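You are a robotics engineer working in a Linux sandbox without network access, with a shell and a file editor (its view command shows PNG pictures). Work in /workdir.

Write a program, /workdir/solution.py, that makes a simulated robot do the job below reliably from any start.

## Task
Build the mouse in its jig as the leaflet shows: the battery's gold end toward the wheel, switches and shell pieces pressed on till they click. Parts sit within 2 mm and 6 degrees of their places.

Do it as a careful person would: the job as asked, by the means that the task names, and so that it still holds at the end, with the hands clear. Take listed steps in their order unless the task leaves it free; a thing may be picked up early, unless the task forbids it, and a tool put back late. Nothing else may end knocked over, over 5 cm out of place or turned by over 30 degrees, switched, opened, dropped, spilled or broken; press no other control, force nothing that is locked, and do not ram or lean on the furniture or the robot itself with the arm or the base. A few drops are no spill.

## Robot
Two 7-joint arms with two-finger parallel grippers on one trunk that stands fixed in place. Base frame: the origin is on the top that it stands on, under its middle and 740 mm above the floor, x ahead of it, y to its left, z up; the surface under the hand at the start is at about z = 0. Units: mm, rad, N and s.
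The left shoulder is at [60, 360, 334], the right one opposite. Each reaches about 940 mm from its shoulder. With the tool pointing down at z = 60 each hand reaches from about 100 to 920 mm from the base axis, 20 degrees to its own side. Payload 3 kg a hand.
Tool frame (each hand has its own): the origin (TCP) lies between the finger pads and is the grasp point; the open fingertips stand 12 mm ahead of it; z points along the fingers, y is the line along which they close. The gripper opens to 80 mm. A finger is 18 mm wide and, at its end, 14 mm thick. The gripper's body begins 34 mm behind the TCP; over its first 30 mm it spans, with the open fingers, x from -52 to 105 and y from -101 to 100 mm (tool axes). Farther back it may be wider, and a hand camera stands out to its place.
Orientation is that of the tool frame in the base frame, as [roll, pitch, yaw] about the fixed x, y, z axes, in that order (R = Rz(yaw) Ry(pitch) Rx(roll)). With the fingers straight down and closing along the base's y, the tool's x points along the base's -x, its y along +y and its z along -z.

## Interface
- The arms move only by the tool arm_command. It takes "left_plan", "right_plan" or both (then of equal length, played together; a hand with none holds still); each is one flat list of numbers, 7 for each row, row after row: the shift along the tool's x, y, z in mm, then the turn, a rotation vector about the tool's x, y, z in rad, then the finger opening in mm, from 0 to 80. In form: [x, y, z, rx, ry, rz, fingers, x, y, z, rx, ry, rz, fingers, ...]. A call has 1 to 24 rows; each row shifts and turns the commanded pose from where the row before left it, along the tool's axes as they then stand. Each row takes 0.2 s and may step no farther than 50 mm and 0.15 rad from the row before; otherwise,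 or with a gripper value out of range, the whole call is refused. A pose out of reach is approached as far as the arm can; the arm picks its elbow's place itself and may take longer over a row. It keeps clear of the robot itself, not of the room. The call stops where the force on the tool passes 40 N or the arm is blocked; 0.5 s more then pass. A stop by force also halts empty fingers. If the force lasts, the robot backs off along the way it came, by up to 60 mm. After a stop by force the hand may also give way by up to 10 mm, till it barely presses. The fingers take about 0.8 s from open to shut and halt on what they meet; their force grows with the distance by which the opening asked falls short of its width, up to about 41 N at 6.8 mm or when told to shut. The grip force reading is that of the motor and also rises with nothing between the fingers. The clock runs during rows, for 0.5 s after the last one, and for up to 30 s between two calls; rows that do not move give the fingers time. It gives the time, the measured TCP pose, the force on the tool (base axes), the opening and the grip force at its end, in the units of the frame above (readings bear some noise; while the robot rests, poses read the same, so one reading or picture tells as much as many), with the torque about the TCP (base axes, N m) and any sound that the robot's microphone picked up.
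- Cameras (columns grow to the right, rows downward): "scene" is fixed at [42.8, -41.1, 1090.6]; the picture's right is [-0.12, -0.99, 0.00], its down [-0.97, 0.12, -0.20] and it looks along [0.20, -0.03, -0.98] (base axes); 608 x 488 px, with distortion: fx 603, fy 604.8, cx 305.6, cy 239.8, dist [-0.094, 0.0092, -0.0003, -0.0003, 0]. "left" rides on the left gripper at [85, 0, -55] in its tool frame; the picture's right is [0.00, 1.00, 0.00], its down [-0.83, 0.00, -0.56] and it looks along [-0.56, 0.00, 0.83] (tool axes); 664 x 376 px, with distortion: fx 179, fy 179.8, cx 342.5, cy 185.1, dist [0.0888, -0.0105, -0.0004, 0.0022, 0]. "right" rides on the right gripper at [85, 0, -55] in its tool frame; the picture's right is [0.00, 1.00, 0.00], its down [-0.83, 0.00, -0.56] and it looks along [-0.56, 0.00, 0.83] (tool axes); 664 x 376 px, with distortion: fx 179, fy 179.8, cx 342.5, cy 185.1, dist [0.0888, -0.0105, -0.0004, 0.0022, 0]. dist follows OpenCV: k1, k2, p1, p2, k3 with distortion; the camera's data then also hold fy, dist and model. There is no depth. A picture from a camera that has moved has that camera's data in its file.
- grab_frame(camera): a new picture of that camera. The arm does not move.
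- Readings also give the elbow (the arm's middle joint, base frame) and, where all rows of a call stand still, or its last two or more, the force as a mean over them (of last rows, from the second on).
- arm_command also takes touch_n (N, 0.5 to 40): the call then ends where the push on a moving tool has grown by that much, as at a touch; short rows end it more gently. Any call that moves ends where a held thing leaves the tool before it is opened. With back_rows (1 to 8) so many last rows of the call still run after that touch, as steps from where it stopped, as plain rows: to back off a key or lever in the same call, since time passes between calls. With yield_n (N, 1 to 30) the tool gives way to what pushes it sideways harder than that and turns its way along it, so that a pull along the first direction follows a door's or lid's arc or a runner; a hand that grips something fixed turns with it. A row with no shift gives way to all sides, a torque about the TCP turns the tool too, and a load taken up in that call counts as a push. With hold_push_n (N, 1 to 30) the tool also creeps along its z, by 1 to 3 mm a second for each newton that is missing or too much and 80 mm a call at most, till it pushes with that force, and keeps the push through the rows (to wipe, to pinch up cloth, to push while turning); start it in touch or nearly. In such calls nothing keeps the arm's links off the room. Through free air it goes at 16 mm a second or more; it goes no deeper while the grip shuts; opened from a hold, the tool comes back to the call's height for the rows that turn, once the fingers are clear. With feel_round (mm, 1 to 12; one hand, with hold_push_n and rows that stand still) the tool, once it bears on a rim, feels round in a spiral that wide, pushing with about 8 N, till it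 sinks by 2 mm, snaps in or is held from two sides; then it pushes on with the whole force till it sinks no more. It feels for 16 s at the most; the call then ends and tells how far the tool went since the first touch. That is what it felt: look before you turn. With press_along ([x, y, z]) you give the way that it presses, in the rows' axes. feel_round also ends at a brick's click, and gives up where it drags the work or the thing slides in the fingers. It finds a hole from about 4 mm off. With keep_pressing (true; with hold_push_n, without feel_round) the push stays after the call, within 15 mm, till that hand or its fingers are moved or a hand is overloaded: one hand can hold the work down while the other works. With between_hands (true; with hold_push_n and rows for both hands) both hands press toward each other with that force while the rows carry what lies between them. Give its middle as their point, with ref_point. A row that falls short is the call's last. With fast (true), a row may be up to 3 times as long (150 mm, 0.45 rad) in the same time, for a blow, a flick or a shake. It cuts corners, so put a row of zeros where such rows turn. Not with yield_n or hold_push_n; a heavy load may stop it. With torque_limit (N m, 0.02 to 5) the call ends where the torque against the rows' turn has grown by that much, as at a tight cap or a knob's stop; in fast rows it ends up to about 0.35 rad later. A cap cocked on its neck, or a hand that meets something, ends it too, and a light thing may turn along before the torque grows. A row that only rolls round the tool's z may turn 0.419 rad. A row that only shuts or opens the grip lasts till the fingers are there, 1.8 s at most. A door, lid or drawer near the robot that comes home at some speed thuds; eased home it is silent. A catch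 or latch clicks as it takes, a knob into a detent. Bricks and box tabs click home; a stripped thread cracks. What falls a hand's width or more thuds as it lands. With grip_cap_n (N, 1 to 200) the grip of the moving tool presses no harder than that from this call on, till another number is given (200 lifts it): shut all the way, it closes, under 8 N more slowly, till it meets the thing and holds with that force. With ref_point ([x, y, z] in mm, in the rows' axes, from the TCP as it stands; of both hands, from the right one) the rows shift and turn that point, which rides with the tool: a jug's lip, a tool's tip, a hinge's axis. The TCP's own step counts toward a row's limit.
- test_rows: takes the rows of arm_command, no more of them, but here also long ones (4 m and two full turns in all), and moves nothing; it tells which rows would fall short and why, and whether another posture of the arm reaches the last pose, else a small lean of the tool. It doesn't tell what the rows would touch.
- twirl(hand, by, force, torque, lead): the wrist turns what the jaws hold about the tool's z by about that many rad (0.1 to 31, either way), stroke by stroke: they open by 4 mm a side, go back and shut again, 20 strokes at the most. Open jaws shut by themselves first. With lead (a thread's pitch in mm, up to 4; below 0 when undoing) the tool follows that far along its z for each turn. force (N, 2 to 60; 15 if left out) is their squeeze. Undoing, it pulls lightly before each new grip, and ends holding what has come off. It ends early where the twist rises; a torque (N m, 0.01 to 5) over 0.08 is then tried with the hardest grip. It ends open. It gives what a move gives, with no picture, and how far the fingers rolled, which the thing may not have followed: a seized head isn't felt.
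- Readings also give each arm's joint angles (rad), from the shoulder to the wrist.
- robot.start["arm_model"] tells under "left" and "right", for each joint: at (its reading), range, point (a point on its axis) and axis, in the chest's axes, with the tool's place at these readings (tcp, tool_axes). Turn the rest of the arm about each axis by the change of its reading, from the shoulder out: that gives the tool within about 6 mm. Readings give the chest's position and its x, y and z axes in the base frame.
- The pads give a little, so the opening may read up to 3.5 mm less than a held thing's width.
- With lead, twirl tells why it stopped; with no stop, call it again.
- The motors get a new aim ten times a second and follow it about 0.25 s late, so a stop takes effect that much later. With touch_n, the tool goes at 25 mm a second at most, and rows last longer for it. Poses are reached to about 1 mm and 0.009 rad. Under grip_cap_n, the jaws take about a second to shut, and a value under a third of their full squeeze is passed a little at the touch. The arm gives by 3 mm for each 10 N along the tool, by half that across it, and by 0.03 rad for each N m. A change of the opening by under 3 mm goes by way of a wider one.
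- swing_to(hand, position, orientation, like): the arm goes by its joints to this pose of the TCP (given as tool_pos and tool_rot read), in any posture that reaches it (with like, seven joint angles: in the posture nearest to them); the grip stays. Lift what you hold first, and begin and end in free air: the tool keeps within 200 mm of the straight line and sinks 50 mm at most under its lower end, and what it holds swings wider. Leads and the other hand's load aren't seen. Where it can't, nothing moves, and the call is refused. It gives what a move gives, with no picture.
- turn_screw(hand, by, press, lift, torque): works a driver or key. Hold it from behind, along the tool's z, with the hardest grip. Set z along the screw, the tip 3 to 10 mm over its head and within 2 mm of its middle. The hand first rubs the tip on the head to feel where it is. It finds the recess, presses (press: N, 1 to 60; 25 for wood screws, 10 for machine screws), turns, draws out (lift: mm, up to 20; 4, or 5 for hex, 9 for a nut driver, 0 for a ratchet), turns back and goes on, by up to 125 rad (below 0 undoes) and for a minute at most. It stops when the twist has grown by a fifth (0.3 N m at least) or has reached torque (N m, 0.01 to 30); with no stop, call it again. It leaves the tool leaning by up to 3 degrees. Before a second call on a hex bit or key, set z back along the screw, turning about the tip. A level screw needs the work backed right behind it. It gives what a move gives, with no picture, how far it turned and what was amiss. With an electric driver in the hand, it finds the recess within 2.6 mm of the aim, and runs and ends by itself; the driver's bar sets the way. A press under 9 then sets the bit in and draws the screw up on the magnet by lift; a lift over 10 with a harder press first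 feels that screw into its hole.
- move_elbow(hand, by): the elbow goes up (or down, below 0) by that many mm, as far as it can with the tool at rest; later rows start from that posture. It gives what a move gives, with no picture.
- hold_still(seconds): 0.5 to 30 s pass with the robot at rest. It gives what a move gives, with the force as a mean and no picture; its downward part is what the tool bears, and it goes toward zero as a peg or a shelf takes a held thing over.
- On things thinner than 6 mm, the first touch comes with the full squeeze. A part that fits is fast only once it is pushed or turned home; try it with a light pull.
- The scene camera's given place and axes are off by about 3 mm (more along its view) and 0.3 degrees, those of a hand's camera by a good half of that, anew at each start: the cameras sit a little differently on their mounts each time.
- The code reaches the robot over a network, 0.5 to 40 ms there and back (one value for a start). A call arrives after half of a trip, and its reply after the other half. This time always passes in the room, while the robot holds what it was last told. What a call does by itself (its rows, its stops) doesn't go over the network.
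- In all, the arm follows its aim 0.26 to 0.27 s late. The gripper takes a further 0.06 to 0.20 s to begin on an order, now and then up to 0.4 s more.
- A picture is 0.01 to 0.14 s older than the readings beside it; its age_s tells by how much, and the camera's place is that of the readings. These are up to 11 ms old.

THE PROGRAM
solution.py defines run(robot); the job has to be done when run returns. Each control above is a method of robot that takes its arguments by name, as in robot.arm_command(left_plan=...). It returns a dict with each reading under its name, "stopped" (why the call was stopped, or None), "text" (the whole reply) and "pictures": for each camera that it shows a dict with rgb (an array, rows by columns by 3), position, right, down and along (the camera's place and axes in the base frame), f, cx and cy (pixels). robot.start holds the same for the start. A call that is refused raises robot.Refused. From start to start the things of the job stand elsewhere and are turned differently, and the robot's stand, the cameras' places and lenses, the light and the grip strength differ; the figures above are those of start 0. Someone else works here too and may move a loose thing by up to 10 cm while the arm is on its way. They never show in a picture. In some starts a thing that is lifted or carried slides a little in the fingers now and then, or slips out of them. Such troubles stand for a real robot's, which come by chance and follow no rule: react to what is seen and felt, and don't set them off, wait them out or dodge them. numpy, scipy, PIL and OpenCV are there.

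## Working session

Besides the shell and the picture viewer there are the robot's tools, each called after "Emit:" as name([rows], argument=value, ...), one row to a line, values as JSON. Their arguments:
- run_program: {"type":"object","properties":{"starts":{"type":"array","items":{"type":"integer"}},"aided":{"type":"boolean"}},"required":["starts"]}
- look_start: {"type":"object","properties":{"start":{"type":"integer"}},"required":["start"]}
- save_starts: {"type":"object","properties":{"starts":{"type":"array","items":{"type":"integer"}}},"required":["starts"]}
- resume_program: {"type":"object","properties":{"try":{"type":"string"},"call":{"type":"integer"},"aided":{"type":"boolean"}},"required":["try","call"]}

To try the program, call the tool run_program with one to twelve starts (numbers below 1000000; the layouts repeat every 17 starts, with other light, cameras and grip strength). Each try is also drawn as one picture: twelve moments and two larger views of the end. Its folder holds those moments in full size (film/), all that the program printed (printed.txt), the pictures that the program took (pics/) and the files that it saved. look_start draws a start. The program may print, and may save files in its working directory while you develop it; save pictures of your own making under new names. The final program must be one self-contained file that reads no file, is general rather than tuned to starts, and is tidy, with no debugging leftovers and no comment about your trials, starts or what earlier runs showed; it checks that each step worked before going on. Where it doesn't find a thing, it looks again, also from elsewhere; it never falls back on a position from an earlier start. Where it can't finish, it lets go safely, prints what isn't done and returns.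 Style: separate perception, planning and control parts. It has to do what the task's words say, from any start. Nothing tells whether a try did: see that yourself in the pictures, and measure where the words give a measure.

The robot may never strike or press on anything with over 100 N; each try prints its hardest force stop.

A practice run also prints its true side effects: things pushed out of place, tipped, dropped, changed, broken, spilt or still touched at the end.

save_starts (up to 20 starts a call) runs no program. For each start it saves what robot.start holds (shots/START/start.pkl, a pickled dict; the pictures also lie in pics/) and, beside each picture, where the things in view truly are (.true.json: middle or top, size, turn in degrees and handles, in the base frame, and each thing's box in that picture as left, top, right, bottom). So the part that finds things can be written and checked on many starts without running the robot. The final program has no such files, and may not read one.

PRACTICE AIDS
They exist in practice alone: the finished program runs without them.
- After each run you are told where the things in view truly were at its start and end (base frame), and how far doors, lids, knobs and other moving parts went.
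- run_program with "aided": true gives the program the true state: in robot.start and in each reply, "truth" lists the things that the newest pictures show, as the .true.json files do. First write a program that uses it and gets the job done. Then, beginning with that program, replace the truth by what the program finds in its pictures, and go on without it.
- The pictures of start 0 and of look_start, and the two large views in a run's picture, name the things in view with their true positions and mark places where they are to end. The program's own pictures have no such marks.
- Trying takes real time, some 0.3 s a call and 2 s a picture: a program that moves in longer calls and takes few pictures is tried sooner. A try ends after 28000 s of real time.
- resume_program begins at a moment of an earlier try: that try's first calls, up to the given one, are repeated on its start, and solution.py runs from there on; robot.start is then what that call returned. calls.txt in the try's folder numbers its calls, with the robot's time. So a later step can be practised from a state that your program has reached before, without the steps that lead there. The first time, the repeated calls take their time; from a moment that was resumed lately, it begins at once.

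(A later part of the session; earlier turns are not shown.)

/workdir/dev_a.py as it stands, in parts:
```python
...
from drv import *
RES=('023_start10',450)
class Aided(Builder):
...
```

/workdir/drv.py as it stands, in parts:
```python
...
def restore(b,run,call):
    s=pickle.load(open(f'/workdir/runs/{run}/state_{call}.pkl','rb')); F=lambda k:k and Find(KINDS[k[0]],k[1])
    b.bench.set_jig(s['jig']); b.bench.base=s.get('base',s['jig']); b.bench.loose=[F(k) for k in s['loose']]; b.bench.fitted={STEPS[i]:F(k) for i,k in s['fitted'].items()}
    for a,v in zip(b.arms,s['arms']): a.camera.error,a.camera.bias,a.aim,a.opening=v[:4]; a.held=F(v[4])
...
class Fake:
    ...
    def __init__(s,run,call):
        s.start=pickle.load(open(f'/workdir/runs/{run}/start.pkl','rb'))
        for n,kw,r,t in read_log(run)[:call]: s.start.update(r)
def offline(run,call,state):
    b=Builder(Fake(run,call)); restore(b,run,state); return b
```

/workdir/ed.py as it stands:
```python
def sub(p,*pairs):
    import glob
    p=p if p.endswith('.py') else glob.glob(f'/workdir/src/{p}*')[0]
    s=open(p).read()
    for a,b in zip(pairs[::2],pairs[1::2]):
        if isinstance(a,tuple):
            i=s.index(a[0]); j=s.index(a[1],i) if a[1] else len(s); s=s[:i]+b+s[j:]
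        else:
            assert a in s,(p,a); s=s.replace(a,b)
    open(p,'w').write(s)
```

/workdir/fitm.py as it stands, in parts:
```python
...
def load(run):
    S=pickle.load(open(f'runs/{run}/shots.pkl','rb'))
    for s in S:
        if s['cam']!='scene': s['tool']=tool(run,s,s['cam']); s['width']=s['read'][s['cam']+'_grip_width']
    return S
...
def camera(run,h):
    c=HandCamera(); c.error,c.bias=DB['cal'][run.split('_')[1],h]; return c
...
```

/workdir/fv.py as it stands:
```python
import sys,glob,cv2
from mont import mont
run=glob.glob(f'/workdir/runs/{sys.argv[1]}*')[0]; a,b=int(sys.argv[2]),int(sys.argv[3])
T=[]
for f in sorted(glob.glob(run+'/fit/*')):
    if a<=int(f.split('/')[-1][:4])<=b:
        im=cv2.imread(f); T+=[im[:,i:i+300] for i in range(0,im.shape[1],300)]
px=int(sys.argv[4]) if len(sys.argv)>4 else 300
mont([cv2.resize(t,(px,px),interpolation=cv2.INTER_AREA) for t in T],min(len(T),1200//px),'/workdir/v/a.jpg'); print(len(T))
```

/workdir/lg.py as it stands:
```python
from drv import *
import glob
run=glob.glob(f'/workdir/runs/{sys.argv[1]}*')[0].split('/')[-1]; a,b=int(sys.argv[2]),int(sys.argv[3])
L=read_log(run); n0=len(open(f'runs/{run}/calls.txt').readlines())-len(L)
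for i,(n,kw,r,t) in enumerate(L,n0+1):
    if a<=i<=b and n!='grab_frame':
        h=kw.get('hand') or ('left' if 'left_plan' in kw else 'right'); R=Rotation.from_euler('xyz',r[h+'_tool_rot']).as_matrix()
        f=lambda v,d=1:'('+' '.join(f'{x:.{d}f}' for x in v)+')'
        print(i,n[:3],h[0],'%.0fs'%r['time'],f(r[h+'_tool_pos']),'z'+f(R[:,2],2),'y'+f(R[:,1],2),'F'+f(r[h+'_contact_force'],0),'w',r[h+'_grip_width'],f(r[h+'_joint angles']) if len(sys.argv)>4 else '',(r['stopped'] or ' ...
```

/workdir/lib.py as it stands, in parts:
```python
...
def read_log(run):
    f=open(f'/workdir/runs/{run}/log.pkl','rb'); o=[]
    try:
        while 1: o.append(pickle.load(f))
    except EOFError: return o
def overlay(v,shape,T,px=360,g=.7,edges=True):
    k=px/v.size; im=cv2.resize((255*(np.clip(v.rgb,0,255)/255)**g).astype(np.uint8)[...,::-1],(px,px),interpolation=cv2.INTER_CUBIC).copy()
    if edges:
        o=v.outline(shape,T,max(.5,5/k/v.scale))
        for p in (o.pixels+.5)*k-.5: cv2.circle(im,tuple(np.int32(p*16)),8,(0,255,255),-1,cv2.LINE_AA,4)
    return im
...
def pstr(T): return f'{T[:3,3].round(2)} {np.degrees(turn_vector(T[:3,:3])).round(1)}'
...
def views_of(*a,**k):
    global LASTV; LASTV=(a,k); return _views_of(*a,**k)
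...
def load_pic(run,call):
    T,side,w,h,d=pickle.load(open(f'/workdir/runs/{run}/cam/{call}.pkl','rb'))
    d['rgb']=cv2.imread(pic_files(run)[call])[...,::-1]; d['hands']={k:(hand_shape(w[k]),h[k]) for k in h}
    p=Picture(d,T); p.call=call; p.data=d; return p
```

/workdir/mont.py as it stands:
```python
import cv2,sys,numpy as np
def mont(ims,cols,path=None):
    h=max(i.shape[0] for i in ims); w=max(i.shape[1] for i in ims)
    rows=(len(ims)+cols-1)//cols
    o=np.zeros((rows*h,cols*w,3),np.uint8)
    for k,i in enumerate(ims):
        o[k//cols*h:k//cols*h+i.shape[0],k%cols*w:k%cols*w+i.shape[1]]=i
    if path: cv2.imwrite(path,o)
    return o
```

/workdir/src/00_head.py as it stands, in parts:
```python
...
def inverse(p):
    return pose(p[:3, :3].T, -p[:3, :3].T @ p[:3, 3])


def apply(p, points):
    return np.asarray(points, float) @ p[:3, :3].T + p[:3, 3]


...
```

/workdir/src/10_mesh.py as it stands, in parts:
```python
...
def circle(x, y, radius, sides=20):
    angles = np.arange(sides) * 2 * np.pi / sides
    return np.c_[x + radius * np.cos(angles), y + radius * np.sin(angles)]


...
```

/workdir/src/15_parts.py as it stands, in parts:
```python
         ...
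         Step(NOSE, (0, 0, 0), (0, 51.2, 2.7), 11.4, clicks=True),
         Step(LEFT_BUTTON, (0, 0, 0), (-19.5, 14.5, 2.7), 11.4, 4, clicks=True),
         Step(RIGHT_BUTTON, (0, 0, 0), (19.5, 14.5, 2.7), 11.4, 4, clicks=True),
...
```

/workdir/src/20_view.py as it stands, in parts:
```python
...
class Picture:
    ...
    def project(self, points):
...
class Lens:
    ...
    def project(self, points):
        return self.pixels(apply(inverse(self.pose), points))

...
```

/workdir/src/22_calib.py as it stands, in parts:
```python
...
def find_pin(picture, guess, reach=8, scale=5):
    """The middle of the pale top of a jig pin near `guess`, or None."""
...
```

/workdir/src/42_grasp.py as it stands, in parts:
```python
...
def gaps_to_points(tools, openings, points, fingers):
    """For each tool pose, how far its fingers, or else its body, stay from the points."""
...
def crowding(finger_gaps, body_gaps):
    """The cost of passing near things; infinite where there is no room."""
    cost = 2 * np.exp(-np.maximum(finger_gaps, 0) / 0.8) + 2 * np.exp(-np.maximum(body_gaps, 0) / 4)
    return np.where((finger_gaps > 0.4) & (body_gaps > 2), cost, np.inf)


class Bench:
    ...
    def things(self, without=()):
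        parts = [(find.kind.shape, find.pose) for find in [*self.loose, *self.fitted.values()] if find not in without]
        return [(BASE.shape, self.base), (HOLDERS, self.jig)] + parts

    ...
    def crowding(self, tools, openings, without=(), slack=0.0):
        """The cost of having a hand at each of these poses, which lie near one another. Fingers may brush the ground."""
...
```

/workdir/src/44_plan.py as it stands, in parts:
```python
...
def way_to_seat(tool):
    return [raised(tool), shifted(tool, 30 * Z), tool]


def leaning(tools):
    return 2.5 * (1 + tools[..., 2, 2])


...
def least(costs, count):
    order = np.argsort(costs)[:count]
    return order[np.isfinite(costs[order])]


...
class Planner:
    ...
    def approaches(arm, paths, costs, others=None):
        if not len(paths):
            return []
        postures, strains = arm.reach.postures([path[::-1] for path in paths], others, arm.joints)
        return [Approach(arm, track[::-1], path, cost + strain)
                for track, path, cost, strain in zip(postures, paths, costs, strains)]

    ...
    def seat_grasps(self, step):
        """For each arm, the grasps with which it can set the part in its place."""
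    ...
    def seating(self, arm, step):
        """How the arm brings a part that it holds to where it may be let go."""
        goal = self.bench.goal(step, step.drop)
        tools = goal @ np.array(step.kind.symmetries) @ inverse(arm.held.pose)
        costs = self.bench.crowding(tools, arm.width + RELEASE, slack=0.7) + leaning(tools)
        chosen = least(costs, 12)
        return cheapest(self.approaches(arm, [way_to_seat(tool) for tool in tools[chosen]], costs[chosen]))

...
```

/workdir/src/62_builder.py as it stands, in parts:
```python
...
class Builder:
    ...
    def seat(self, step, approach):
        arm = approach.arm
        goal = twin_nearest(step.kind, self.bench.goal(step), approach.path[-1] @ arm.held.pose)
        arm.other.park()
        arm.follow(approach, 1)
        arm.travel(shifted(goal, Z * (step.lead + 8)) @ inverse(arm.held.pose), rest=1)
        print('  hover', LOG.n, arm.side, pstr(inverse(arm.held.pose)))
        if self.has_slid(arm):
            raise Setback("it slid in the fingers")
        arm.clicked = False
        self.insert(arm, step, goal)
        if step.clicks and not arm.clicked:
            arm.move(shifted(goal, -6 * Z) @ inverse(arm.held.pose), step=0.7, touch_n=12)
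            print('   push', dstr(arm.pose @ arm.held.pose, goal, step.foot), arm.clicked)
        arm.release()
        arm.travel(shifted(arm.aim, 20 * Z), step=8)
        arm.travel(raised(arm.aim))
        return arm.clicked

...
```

View /workdir/v/a.jpg

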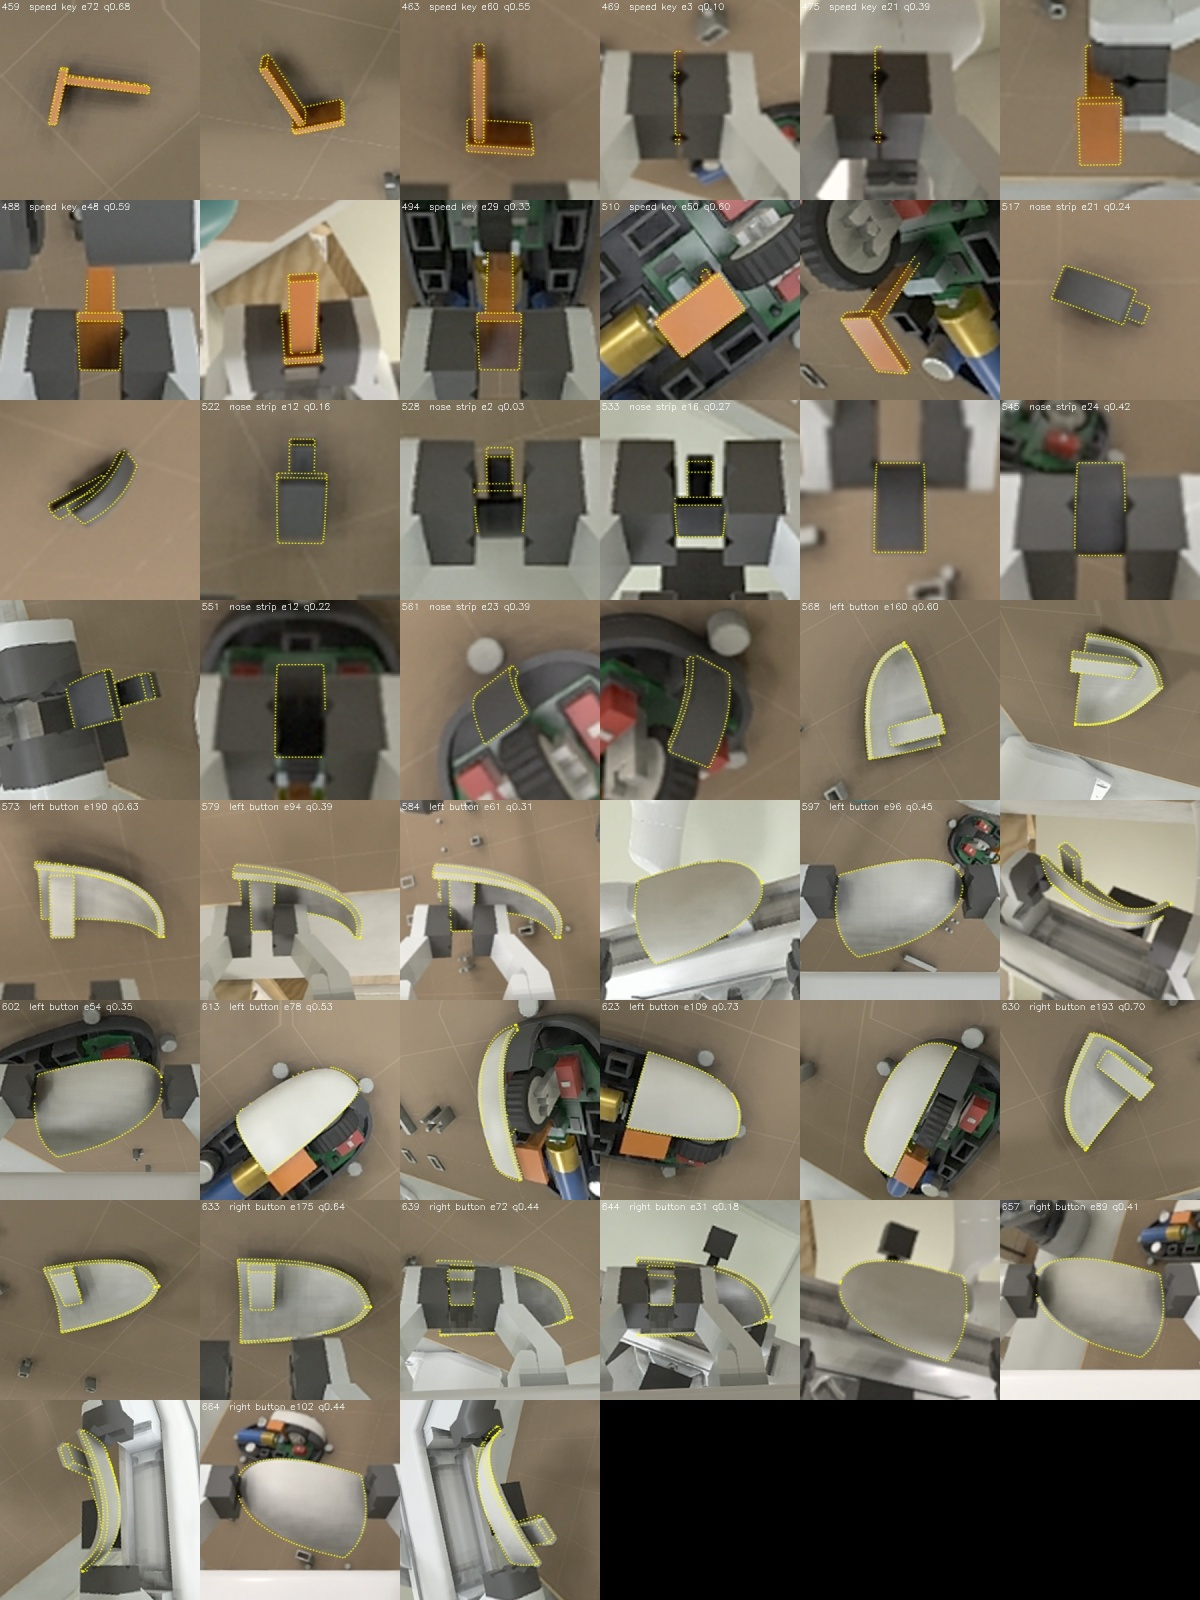

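```bash
cd /workdir && python lg.py 024 451 453; python lg.py 024 598 618; cat > /tmp/t.py <<'E'
from drv import *
class Fake2:
    Refused=RuntimeError
    def __init__(s,run,call,n0):
        s.start=pickle.load(open(f'/workdir/runs/{run}/start.pkl','rb'))
        print(s.start['left_grip_width'],s.start['left_tool_pos'])
        for n,kw,r,t in read_log(run)[:call-n0]: s.start.update(r)
b=Builder(Fake2('024_start10',658,450)); restore(b,'024_start10',658)
arm=b.arms[1]; step=STEPS[11]
print(pstr(inverse(arm.held.pose)))
goal=b.bench.goal(step,step.drop)
tool=(goal@inverse(arm.held.pose))[None]
for sh,at in b.bench.things():
    pts=apply(at,sh.skin)
    print(len(sh.vertices),gaps_to_points(tool,np.array([arm.width+RELEASE]),pts,True),gaps_to_points(tool,None,pts,False))
print(b.bench.crowding(tool,arm.width+RELEASE,slack=.7))
print([a.cost for a in b.planner.approaches(arm,[way_to_seat(tool[0])],[0])])
for st in STEPS[10:]:
  for a in b.arms:
    g=b.planner.seat_grasps(st)[a]
    for i in least(g.costs,8): print(st.kind.name,a.side,pstr(g.poses[i]),g.poses[i][:3,2],round(g.widths[i],1),round(g.costs[i],2))
E
PYTHONPATH=. python /tmp/t.py
```

```text
451 swi l 661s (342.5 54.2 104.6) z(-0.31 -0.06 -0.95) y(0.94 0.14 -0.32) F(-0 -0 1) w 8.7   
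452 swi l 666s (348.0 76.6 130.4) z(-0.41 -0.82 -0.40) y(-0.86 0.20 0.47) F(0 -1 0) w 0.0   the held thing left the tool; the commanded pose  
453 swi l 668s (399.9 440.5 330.0) z(-0.00 -0.00 -1.00) y(0.00 1.00 -0.00) F(-0 -1 1) w 0.0   
598 arm r 900s (396.0 -72.5 218.3) z(-0.22 0.96 -0.19) y(-0.97 -0.23 -0.02) F(-1 -0 -1) w 13.8   
599 swi r 904s (400.4 -439.8 330.0) z(0.00 -0.00 -1.00) y(0.00 1.00 -0.00) F(0 -0 -0) w 13.8   
600 swi l 909s (281.0 -13.8 109.8) z(0.00 0.01 -1.00) y(0.93 -0.37 -0.00) F(0 -0 -0) w 54.1   
601 arm l 910s (280.7 -14.2 53.5) z(0.00 0.01 -1.00) y(0.93 -0.37 -0.00) F(0 0 -0) w 54.1   
603 swi l 911s (281.1 -13.6 47.6) z(0.00 0.01 -1.00) y(0.93 -0.37 -0.00) F(-0 0 0) w 54.1   
604 arm l 915s (281.5 -13.8 38.0) z(0.00 0.01 -1.00) y(0.93 -0.37 -0.00) F(1 1 1) w 54.1  eft hand): the force on the tool changed by as muc 
605 arm l 918s (281.9 -14.6 34.9) z(-0.00 0.01 -1.00) y(0.93 -0.37 -0.00) F(1 -1 2) w 54.1  eft hand): the force on the tool changed by as muc 
606 arm l 920s (280.7 -13.6 34.4) z(-0.01 0.02 -1.00) y(0.93 -0.37 -0.01) F(-0 -0 -0) w 59.4   
607 arm l 921s (280.8 -13.8 54.9) z(-0.01 0.02 -1.00) y(0.93 -0.37 -0.01) F(1 0 0) w 59.4   
608 arm l 922s (280.6 -13.7 109.2) z(-0.01 0.02 -1.00) y(0.93 -0.37 -0.01) F(-0 -0 1) w 59.4   
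609 swi l 923s (230.0 -71.4 68.9) z(0.04 0.05 -1.00) y(0.79 -0.61 0.00) F(1 -1 0) w 59.4   
611 swi l 926s (246.3 -51.8 124.5) z(-0.04 0.22 -0.97) y(0.07 -0.97 -0.22) F(-0 0 -0) w 59.4   
612 swi l 927s (231.7 -43.0 85.6) z(-0.32 0.43 -0.85) y(-0.25 -0.90 -0.36) F(0 0 1) w 59.4   
614 swi l 930s (287.6 -45.4 122.9) z(-0.19 0.22 -0.96) y(0.43 -0.85 -0.28) F(-0 -0 0) w 59.4   
615 swi l 932s (274.3 -8.4 110.2) z(0.00 -0.00 -1.00) y(1.00 -0.00 0.00) F(-0 -0 -0) w 59.4   
616 arm l 934s (274.3 -8.6 70.4) z(-0.00 0.00 -1.00) y(1.00 -0.01 -0.00) F(-1 -0 0) w 17.6   
617 arm l 938s (274.0 -8.4 58.6) z(-0.01 -0.00 -1.00) y(1.00 -0.01 -0.01) F(-1 1 3) w 0.0  eft hand): the force on the tool changed by as muc snap
618 arm l 939s (273.7 -8.2 109.5) z(0.01 0.00 -1.00) y(1.00 -0.00 0.01) F(1 0 -1) w 0.0   Traceback (most recent call last):
  File "/tmp/t.py", line 1, in <module>
    from drv import *
  File "/workdir/drv.py", line 2, in <module>
    from lib import *
  File "/workdir/lib.py", line 6, in <module>
    exec(compile(open(_f).read(),_f,'exec'),globals())
    ~~~~^^^^^^^^^^^^^^^^^^^^^^^^^^^^^^^^^^^^^^^^^^^^^^
  File "/workdir/src/00_head.py", line 7, in <module>
    import cv2
ModuleNotFoundError: No module named 'cv2'
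```

View /workdir/runs/024_start10/film.png

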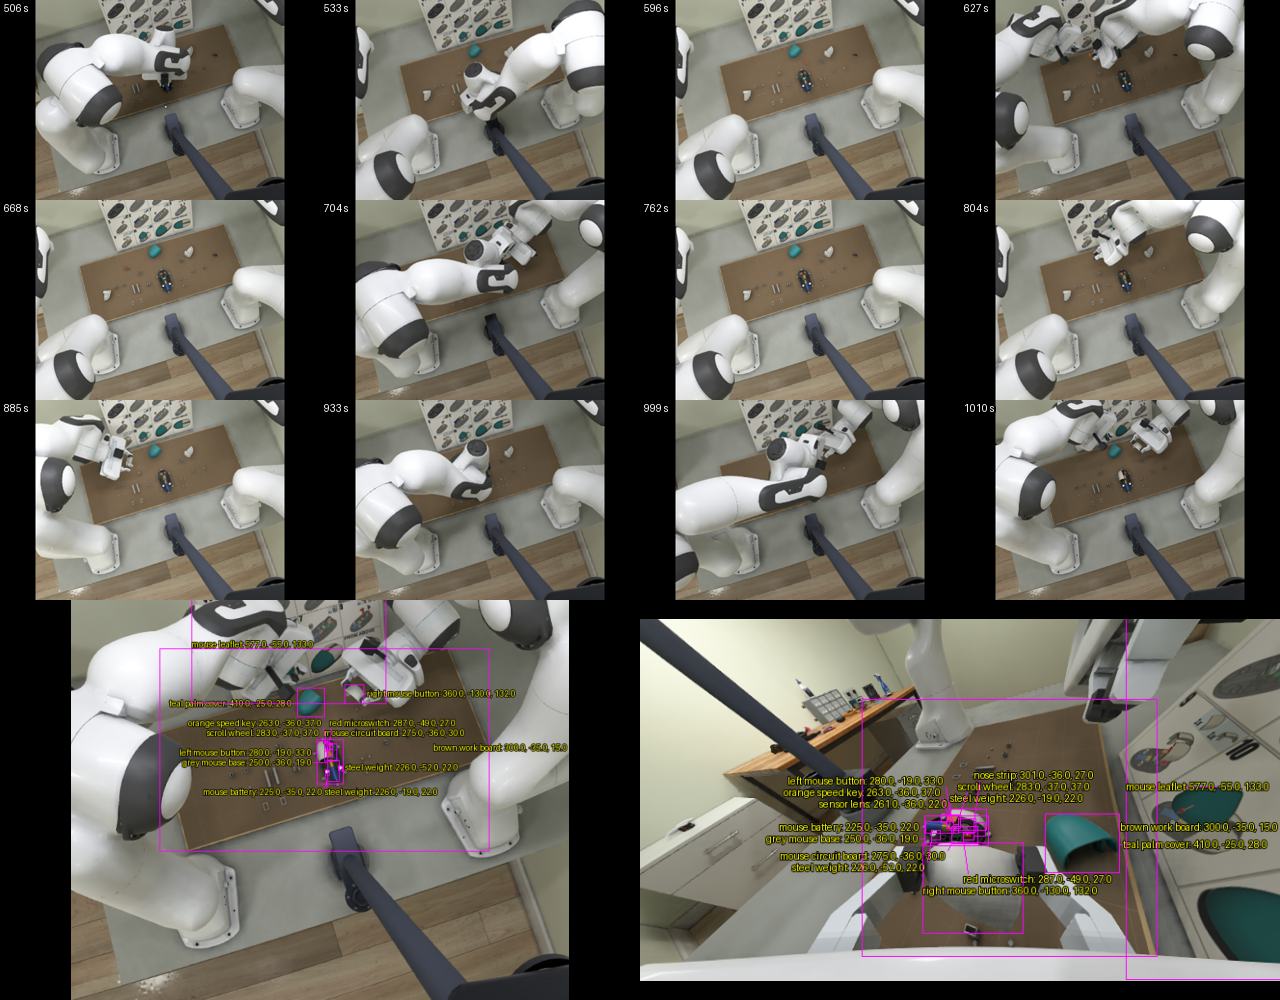

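```bash
cd /workdir && python - <<'E'
from ed import sub
sub('drv.py',"""        for n,kw,r,t in read_log(run)[:call]: s.start.update(r)""","""        L=read_log(run); n0=len(open(f'/workdir/runs/{run}/calls.txt').readlines())-len(L)
        for n,kw,r,t in L[:call-n0]: s.start.update(r)""")
E
cp /tmp/t.py t.py; python t.py
```

```text
8.7 [266.0, -33.9, 109.8]
[20.38 31.24 22.26] [175.5  36.1   2.6]
808 [0.79] [46.2]
456 [7.34] [54.27]
424 [57.19] [30.55]
16 [18.36] [43.59]
188 [9.62] [32.22]
16 [15.75] [40.58]
16 [13.6] [40.77]
120 [9.27] [24.5]
104 [17.47] [45.]
40 [41.65] [46.85]
40 [11.99] [45.74]
16 [20.72] [22.38]
36 [-0.59] [33.78]
224 [5.48] [24.01]
[inf]
[np.float64(0.3761032066088737)]
left button left [-21.13  32.49  21.  ] [ 34.9 176.6   0. ] [ 0.  0. -1.] 56.0 1.0
left button left [-21.13  32.49  22.5 ] [ 34.9 176.6   0. ] [ 0.  0. -1.] 56.0 1.1
left button left [-19.04  31.63  22.15] [ -32.1 -162.1   -4.2] [-0.24  0.1  -0.97] 56.0 1.12
left button left [-18.68  31.48  23.6 ] [ -32.1 -162.1   -4.2] [-0.24  0.1  -0.97] 56.0 1.21
left button left [-22.87  33.2   19.3 ] [ 32.1 162.1  -4.2] [ 0.24 -0.1  -0.97] 56.0 1.21
left button left [-22.87  33.2   19.3 ] [172.3 -34.1  22.7] [ 0.24 -0.1  -0.97] 56.0 1.28
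left button left [-23.23  33.35  20.75] [ 32.1 162.1  -4.2] [ 0.24 -0.1  -0.97] 56.0 1.32
left button left [-21.13  32.49  17.  ] [ 34.9 176.6   0. ] [ 0.  0. -1.] 56.0 1.34
left button right [-21.13  32.49  21.  ] [176.6 -34.9   0. ] [ 0.  0. -1.] 56.0 1.11
left button right [-22.87  33.2   19.3 ] [172.3 -34.1  22.7] [ 0.24 -0.1  -0.97] 56.0 1.13
left button right [-21.13  32.49  22.5 ] [176.6 -34.9   0. ] [ 0.  0. -1.] 56.0 1.21
left button right [-23.23  33.35  20.75] [172.3 -34.1  22.7] [ 0.24 -0.1  -0.97] 56.0 1.24
left button right [-22.87  33.2   19.3 ] [ 32.1 162.1  -4.2] [ 0.24 -0.1  -0.97] 56.0 1.3
left button right [-21.13  32.49  21.  ] [ 34.9 176.6   0. ] [ 0.  0. -1.] 56.0 1.38
left button right [-20.44  32.2   21.23] [165.3 -32.7  44.3] [ 0.46 -0.19 -0.87] 56.0 1.38
left button right [-23.23  33.35  20.75] [ 32.1 162.1  -4.2] [ 0.24 -0.1  -0.97] 56.0 1.41
right button left [21.13 32.49 21.  ] [  34.9 -176.6   -0. ] [ 0.  0. -1.] 56.0 1.04
right button left [21.13 32.49 22.5 ] [  34.9 -176.6   -0. ] [ 0.  0. -1.] 56.0 1.06
right button left [23.23 33.35 20.75] [  32.1 -162.1    4.2] [-0.24 -0.1  -0.97] 56.0 1.14
right button left [22.87 33.2  19.3 ] [  32.1 -162.1    4.2] [-0.24 -0.1  -0.97] 56.0 1.15
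right button left [21.13 32.49 21.  ] [176.6  34.9   0. ] [ 0.  0. -1.] 56.0 1.16
right button left [21.13 32.49 22.5 ] [176.6  34.9   0. ] [ 0.  0. -1.] 56.0 1.18
right button left [23.23 33.35 20.75] [172.3  34.1 -22.7] [-0.24 -0.1  -0.97] 56.0 1.23
right button left [22.87 33.2  19.3 ] [172.3  34.1 -22.7] [-0.24 -0.1  -0.97] 56.0 1.24
right button right [19.04 31.63 22.15] [-172.3  -34.1  -22.7] [ 0.24  0.1  -0.97] 56.0 1.24
right button right [21.13 32.49 21.  ] [176.6  34.9   0. ] [ 0.  0. -1.] 56.0 1.3
right button right [18.68 31.48 23.6 ] [-172.3  -34.1  -22.7] [ 0.24  0.1  -0.97] 56.0 1.31
right button right [21.13 32.49 22.5 ] [176.6  34.9   0. ] [ 0.  0. -1.] 56.0 1.33
right button right [22.87 33.2  19.3 ] [  32.1 -162.1    4.2] [-0.24 -0.1  -0.97] 56.0 1.47
right button right [23.23 33.35 20.75] [  32.1 -162.1    4.2] [-0.24 -0.1  -0.97] 56.0 1.47
right button right [23.23 33.35 20.75] [172.3  34.1 -22.7] [-0.24 -0.1  -0.97] 56.0 1.51
right button right [22.87 33.2  19.3 ] [172.3  34.1 -22.7] [-0.24 -0.1  -0.97] 56.0 1.51
palm cover left [-0.  -4.  22.5] [127.3 127.3   0. ] [ 0.  0. -1.] 55.5 0.6
palm cover left [-0. -4. 21.] [127.3 127.3   0. ] [ 0.  0. -1.] 55.5 0.61
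palm cover left [-0.  -4.  22.5] [ 127.3 -127.3    0. ] [ 0.  0. -1.] 55.5 0.66
palm cover left [-0. -4. 21.] [ 127.3 -127.3    0. ] [ 0.  0. -1.] 55.5 0.66
palm cover left [-0.  -9.5 22.5] [127.3 127.3   0. ] [ 0.  0. -1.] 55.5 0.7
palm cover left [-0. -4. 17.] [127.3 127.3   0. ] [ 0.  0. -1.] 55.5 0.72
palm cover left [-0.   -1.54 22.18] [119.3 119.3 -15.7] [ 0.   -0.26 -0.97] 55.5 0.72
palm cover left [-0.  -9.5 22.5] [ 127.3 -127.3    0. ] [ 0.  0. -1.] 55.5 0.75
palm cover right [-0.   -1.54 22.18] [ 119.3 -119.3   15.7] [ 0.   -0.26 -0.97] 55.5 0.85
palm cover right [-0.  -4.  22.5] [ 127.3 -127.3    0. ] [ 0.  0. -1.] 55.5 0.85
palm cover right [-0. -4. 21.] [ 127.3 -127.3    0. ] [ 0.  0. -1.] 55.5 0.86
palm cover right [-0.   -1.54 22.18] [119.3 119.3 -15.7] [ 0.   -0.26 -0.97] 55.5 0.89
palm cover right [-0.   -1.93 20.73] [ 119.3 -119.3   15.7] [ 0.   -0.26 -0.97] 55.5 0.92
palm cover right [-0.  -4.  22.5] [127.3 127.3   0. ] [ 0.  0. -1.] 55.5 0.93
palm cover right [-0. -4. 21.] [127.3 127.3   0. ] [ 0.  0. -1.] 55.5 0.93
palm cover right [-0.   -1.93 20.73] [119.3 119.3 -15.7] [ 0.   -0.26 -0.97] 55.5 0.94
```

```bash
cd /workdir && python - <<'E'
from ed import sub
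sub('15',"11.4, 4, clicks=True","11.4, 6, clicks=True")
sub('44',"costs = self.bench.crowding(tools, arm.width + RELEASE, slack=0.7) + leaning(tools)","costs = self.bench.crowding(tools, arm.width + RELEASE + 1, slack=1.2) + leaning(tools)")
sub('62',"if step.clicks and not arm.clicked:\n            arm.move","if step.clicks and not step.drop and not arm.clicked:\n            arm.move")
sub('dev_a.py',"RES=('023_start10',450)","RES=('024_start10',658)")
E
cp dev_a.py solution.py
```

```text
(no output)
```

Emit:
resume_program(try="024_start10", call=658, aided=true)

```text
start 10: the program ran to its end; ended at 1131 s after 83 calls; force stops 0; side effects: none; picture: runs/025_start10/film.png
truly, at the start (base frame, mm): sensor lens middle [305.0, 186.0, 20.0], turned -19.0 degrees; mouse circuit board middle [363.0, 220.0, 21.0], turned -105.0 degrees; steel weight middle [255.0, -208.0, 19.0], turned -88.0 degrees; steel weight middle [125.0, 1.0, 7.0], turned -61.0 degrees; scroll wheel middle [255.0, 50.0, 26.0], turned -90.0 degrees; mouse battery middle [404.0, -127.0, 19.0], turned 101.0 degrees; red microswitch middle [146.0, 183.0, 17.0], turned -112.0 degrees; red microswitch middle [398.0, 87.0, 17.0], turned -4.0 degrees; nose strip middle [305.0, -324.0, 16.0], turned -23.0 degrees; orange speed key middle [346.0, -62.0, 16.0], turned -131.0 degrees; left mouse button middle [264.0, 263.0, 20.0], turned -131.0 degrees; right mouse button middle [359.0, -200.0, 20.0], turned 59.0 degrees; teal palm cover middle [410.0, -25.0, 28.0], turned -146.0 degrees; mouse leaflet middle [577.0, -55.0, 133.0], turned -89.0 degrees; brown work board middle [300.0, -35.0, 15.0], turned -90.0 degrees; grey mouse base middle [250.0, -35.0, 19.0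], turned -90.0 degrees
truly, at the end (base frame, mm): sensor lens middle [262.0, -36.0, 22.0], turned -91.0 degrees; mouse circuit board middle [276.0, -36.0, 30.0], turned -91.0 degrees; scroll wheel middle [284.0, -36.0, 37.0], turned -91.0 degrees; mouse battery middle [226.0, -35.0, 22.0], turned -91.0 degrees; nose strip middle [302.0, -36.0, 27.0], turned -90.0 degrees; orange speed key middle [411.0, 99.0, 19.0], turned 37.0 degrees; left mouse button middle [281.0, -19.0, 33.0], turned -90.0 degrees; right mouse button middle [281.0, -52.0, 33.0], turned -90.0 degrees; teal palm cover middle [225.0, -35.0, 33.0], turned -91.0 degrees; grey mouse base middle [251.0, -35.0, 19.0], turned -91.0 degrees; brown work board middle [300.0, -35.0, 15.0], turned -90.0 degrees; mouse leaflet middle [577.0, -55.0, 133.0], turned -89.0 degrees
658 right button
  held 2 [ 0.94  1.38 -0.04] [-2.2  2.5 -0.1] 120 0.47 54.1
  hover 669 right [19.05 32.11 22.06] [-175.5  -35.9    2. ]
  held 1 [-0.2  -0.2   0.28] [0.1 0.3 0.6] 26 0.18 54.1
   poke [-0.37  0.26 11.98] False 54.1
   poke [-0.47  0.26 11.78] False 54.1
   poke [ 0.44 -0.13 11.68] False 54.1
   poke [ 0.04 -0.23 11.78] False 54.1
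   poke [-0.15  0.47 11.78] False 54.1
   poke [-0.55 -0.84 11.88] False 54.1
   poke [ 0.54  0.08 11.88] False 54.1
   poke [ 0.14  0.17 11.88] False 54.1
   poke [-0.26 -0.53 11.88] False 54.1
   poke [ 1.1  -0.7  10.76] False 54.1
   poke [1.1  0.61 4.55] False 54.1
  base [ 0.45  0.07 -0.03] [ 0. -0. -1.] 0.29 placed [-2.05  0.77  2.53] [-0.6  0.5  1. ] 0.61
   press [0.07 0.28 0.69] [-0.1  0.   0. ] True [26.79 26.63 45.73]
  base [ 0.28  0.3  -0.03] [ 0.  -0.  -0.8] 0.31 placed [-1.97  0.65  1.21] [ 2.7 -1.3  2.2] 0.57
  true [(array([15.1, 31.1, 21. ]), -89.0, 0)]
710 palm cover
  found [-0.56  0.02 -0.19] 0.61
  again 0.58 0.34 cost 1.5
  grasp left [ 0.19 -0.28  0.18] [ 0.  -0.1 -0.1] width 55.2 of 55.5 [0.5 0.1 1.6]
  held 1 [ 0.34  0.03 -0.32] [-0.3 -0.7 -0.1] 142 0.3 55.2
  hover 729 left [-0.   -3.64 22.64] [127.3 127.3  -0. ]
  held 1 [ 0.2  -0.04 -0.3 ] [-0.4 -0.8 -0.1] 109 0.25 55.2
   poke [-0.09 -0.18  8.87] False 55.2
   push [-0.02 -0.13 -0.52] [ 0.2 -0.1  0. ] True
  base [ 0.7  -1.68 -0.03] [ 0.  -0.  -2.9] 0.21 placed [ 0.6   2.26 -0.58] [-0.1  0.6  2.1] 0.55
  true [(array([  0.1, -24.9,  21. ]), -91.0, 0)]
```

```bash
cd /workdir && python fv.py 025 658 750 300
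```

```text
14
```

View /workdir/v/a.jpg

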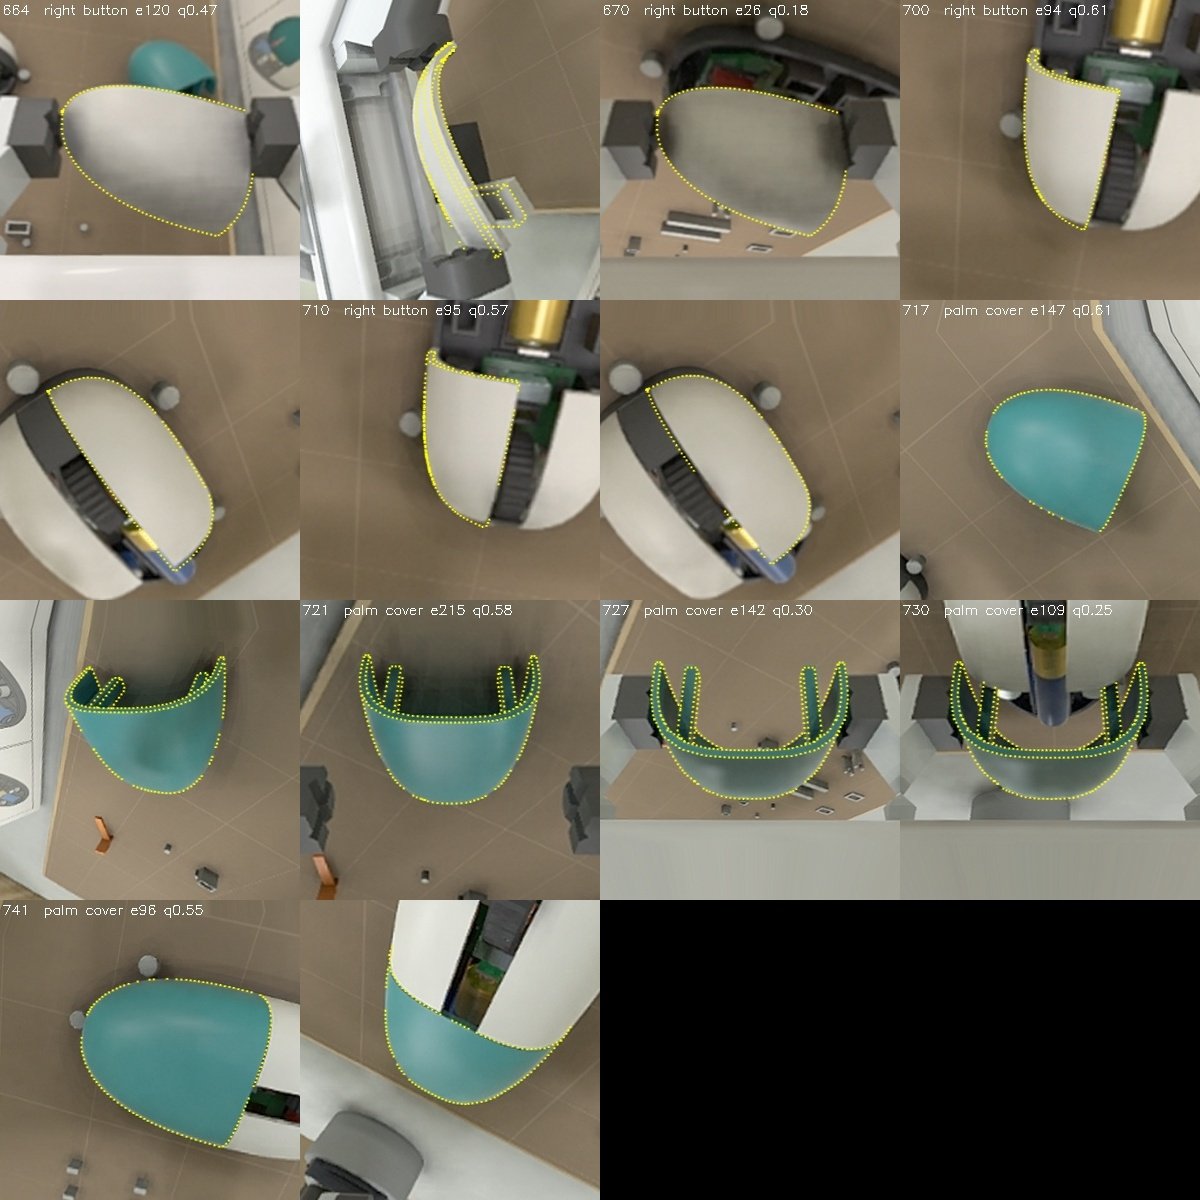

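```bash
cd /workdir && ls runs/025_start10/cam; cat > t.py <<'E'
from drv import *
run='025_start10'
b=offline(run,710,710); step=STEPS[11]
T=[]
for c in (708,710,739,741):
    try: p=load_pic(run,c)
    except Exception as e: print(c,e); continue
    print(c,p.data['side'])
    g=b.bench.goal(step)
    v=views_of([p],apply(g,(0,25,20)),42)[0]
    im=overlay(v,step.kind.shape,g,600); im2=overlay(v,LEFT_BUTTON.shape,g,600)
    T.append(np.where((im2[...,:1]<60)&(im2[...,1:2]>200),im2,im))
mont(T,2,'v/a.jpg')
E
python t.py
```

```text
663.pkl
664.pkl
670.pkl
697.pkl
700.pkl
707.pkl
710.pkl
714.pkl
717.pkl
721.pkl
727.pkl
730.pkl
738.pkl
741.pkl
708 [Errno 2] No such file or directory: '/workdir/runs/025_start10/cam/708.pkl'
710 right
739 [Errno 2] No such file or directory: '/workdir/runs/025_start10/cam/739.pkl'
741 left
```

View /workdir/v/a.jpg

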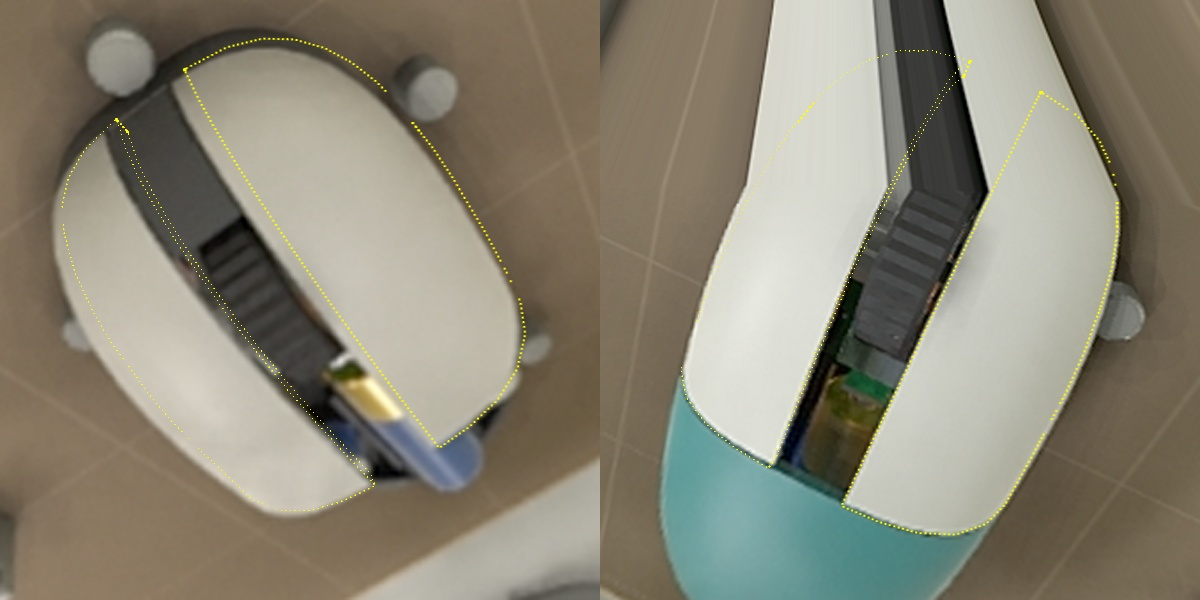

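```bash
cd /workdir && cat > t.py <<'E'
from drv import *
run='025_start10'
b=offline(run,710,710); step=STEPS[11]
print([pstr(a.camera.error) for a in b.arms],[a.camera.bias for a in b.arms])
T=[]
for c in (697,700,707,710,738,741):
    p=load_pic(run,c); im=cv2.resize(p.rgb[...,::-1].astype(np.uint8),None,fx=2,fy=2)
    o=[]
    for g in apply(b.bench.jig,PINS):
        q=find_pin(p,g,4); u=p.project(g)
        cv2.circle(im,tuple(np.int32((u*2+.5)*16)),24,(0,0,255),-1,cv2.LINE_AA,4)
        if q is not None: o.append((u.round(),(q-g)[:2].round(2)))
    print(c,p.data['side'],p.data.get('age_s'),o)
    if c in(707,710): T.append(im)
print({k:v for k,v in p.data.items() if k not in('rgb','hands')})
mont(T,1,'v/a.jpg')
E
python t.py
```

```text
['[0.54 0.02 1.99] [-0.   0.2 -0.1]', '[ 0.49 -0.34 -0.43] [-0.1 -0.   0.1]'] [array([-0.63, -0.67, -0.21,  0.  , -0.  ,  0.  ]), array([ 1.08,  0.79,  1.05,  0.  , -0.  ,  0.  ])]
697 right 0.026 [(array([343., 190.]), array([-0.82, -4.3 ])), (array([302., 145.]), array([ 0.15, -0.22])), (array([397., 161.]), array([-1.54,  0.25]))]
700 right 0.029 [(array([266.,  59.]), array([-0.1, -0.2])), (array([367., 181.]), array([-4.3,  4.3])), (array([363.,  74.]), array([-0.12, -0.28])), (array([267., 147.]), array([-0.27, -0.2 ])), (array([387., 151.]), array([-0.24,  0.1 ]))]
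707 right 0.04 [(array([343., 190.]), array([-1.16, -4.3 ])), (array([303., 145.]), array([-0.02, -0.12])), (array([397., 161.]), array([ 4.3 , -0.77])), (array([444.,  21.]), array([0.01, 0.11]))]
710 right 0.04 [(array([267.,  58.]), array([-0.06, -0.41])), (array([368., 180.]), array([-4.3,  4.3])), (array([364.,  73.]), array([-0.13, -0.32])), (array([268., 147.]), array([-0.11, -0.41])), (array([388., 151.]), array([-0.56, -0.59]))]
738 left 0.03 [(array([452., 155.]), array([ 1.55, -0.03])), (array([254., 100.]), array([-0.09, -0.09])), (array([439.,  86.]), array([-0.02, -0.03])), (array([295., 157.]), array([-2.08, -0.85])), (array([307.,  52.]), array([-0.08, -0.13]))]
741 left 0.032 [(array([454.,  73.]), array([0.07, 0.04])), (array([369., 165.]), array([-0.7 ,  0.01])), (array([297., 128.]), array([-2.26,  4.07]))]
{'position': array([311. , -41.7, 104.1]), 'right': array([ 0.3 , -0.89, -0.34]), 'down': array([-0.44, -0.44,  0.78]), 'along': array([-0.84, -0.08, -0.53]), 'f': 179.0, 'cx': 342.5, 'cy': 185.1, 'fy': 179.8, 'dist': array([ 0.09, -0.01, -0.  ,  0.  ,  0.  ]), 'model': 'radial', 'age_s': 0.032, 'side': 'left', 'tool': array([[  0.84,   0.3 ,  -0.45, 215.4 ],
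       [  0.41,  -0.89,   0.18, -66.2 ],
       [ -0.35,  -0.34,  -0.87,  85.5 ],
       [  0.  ,   0.  ,   0.  ,   1.  ]]), 'call': 741, 'widths': {'left': 60.1, 'right': 0.0}}
```

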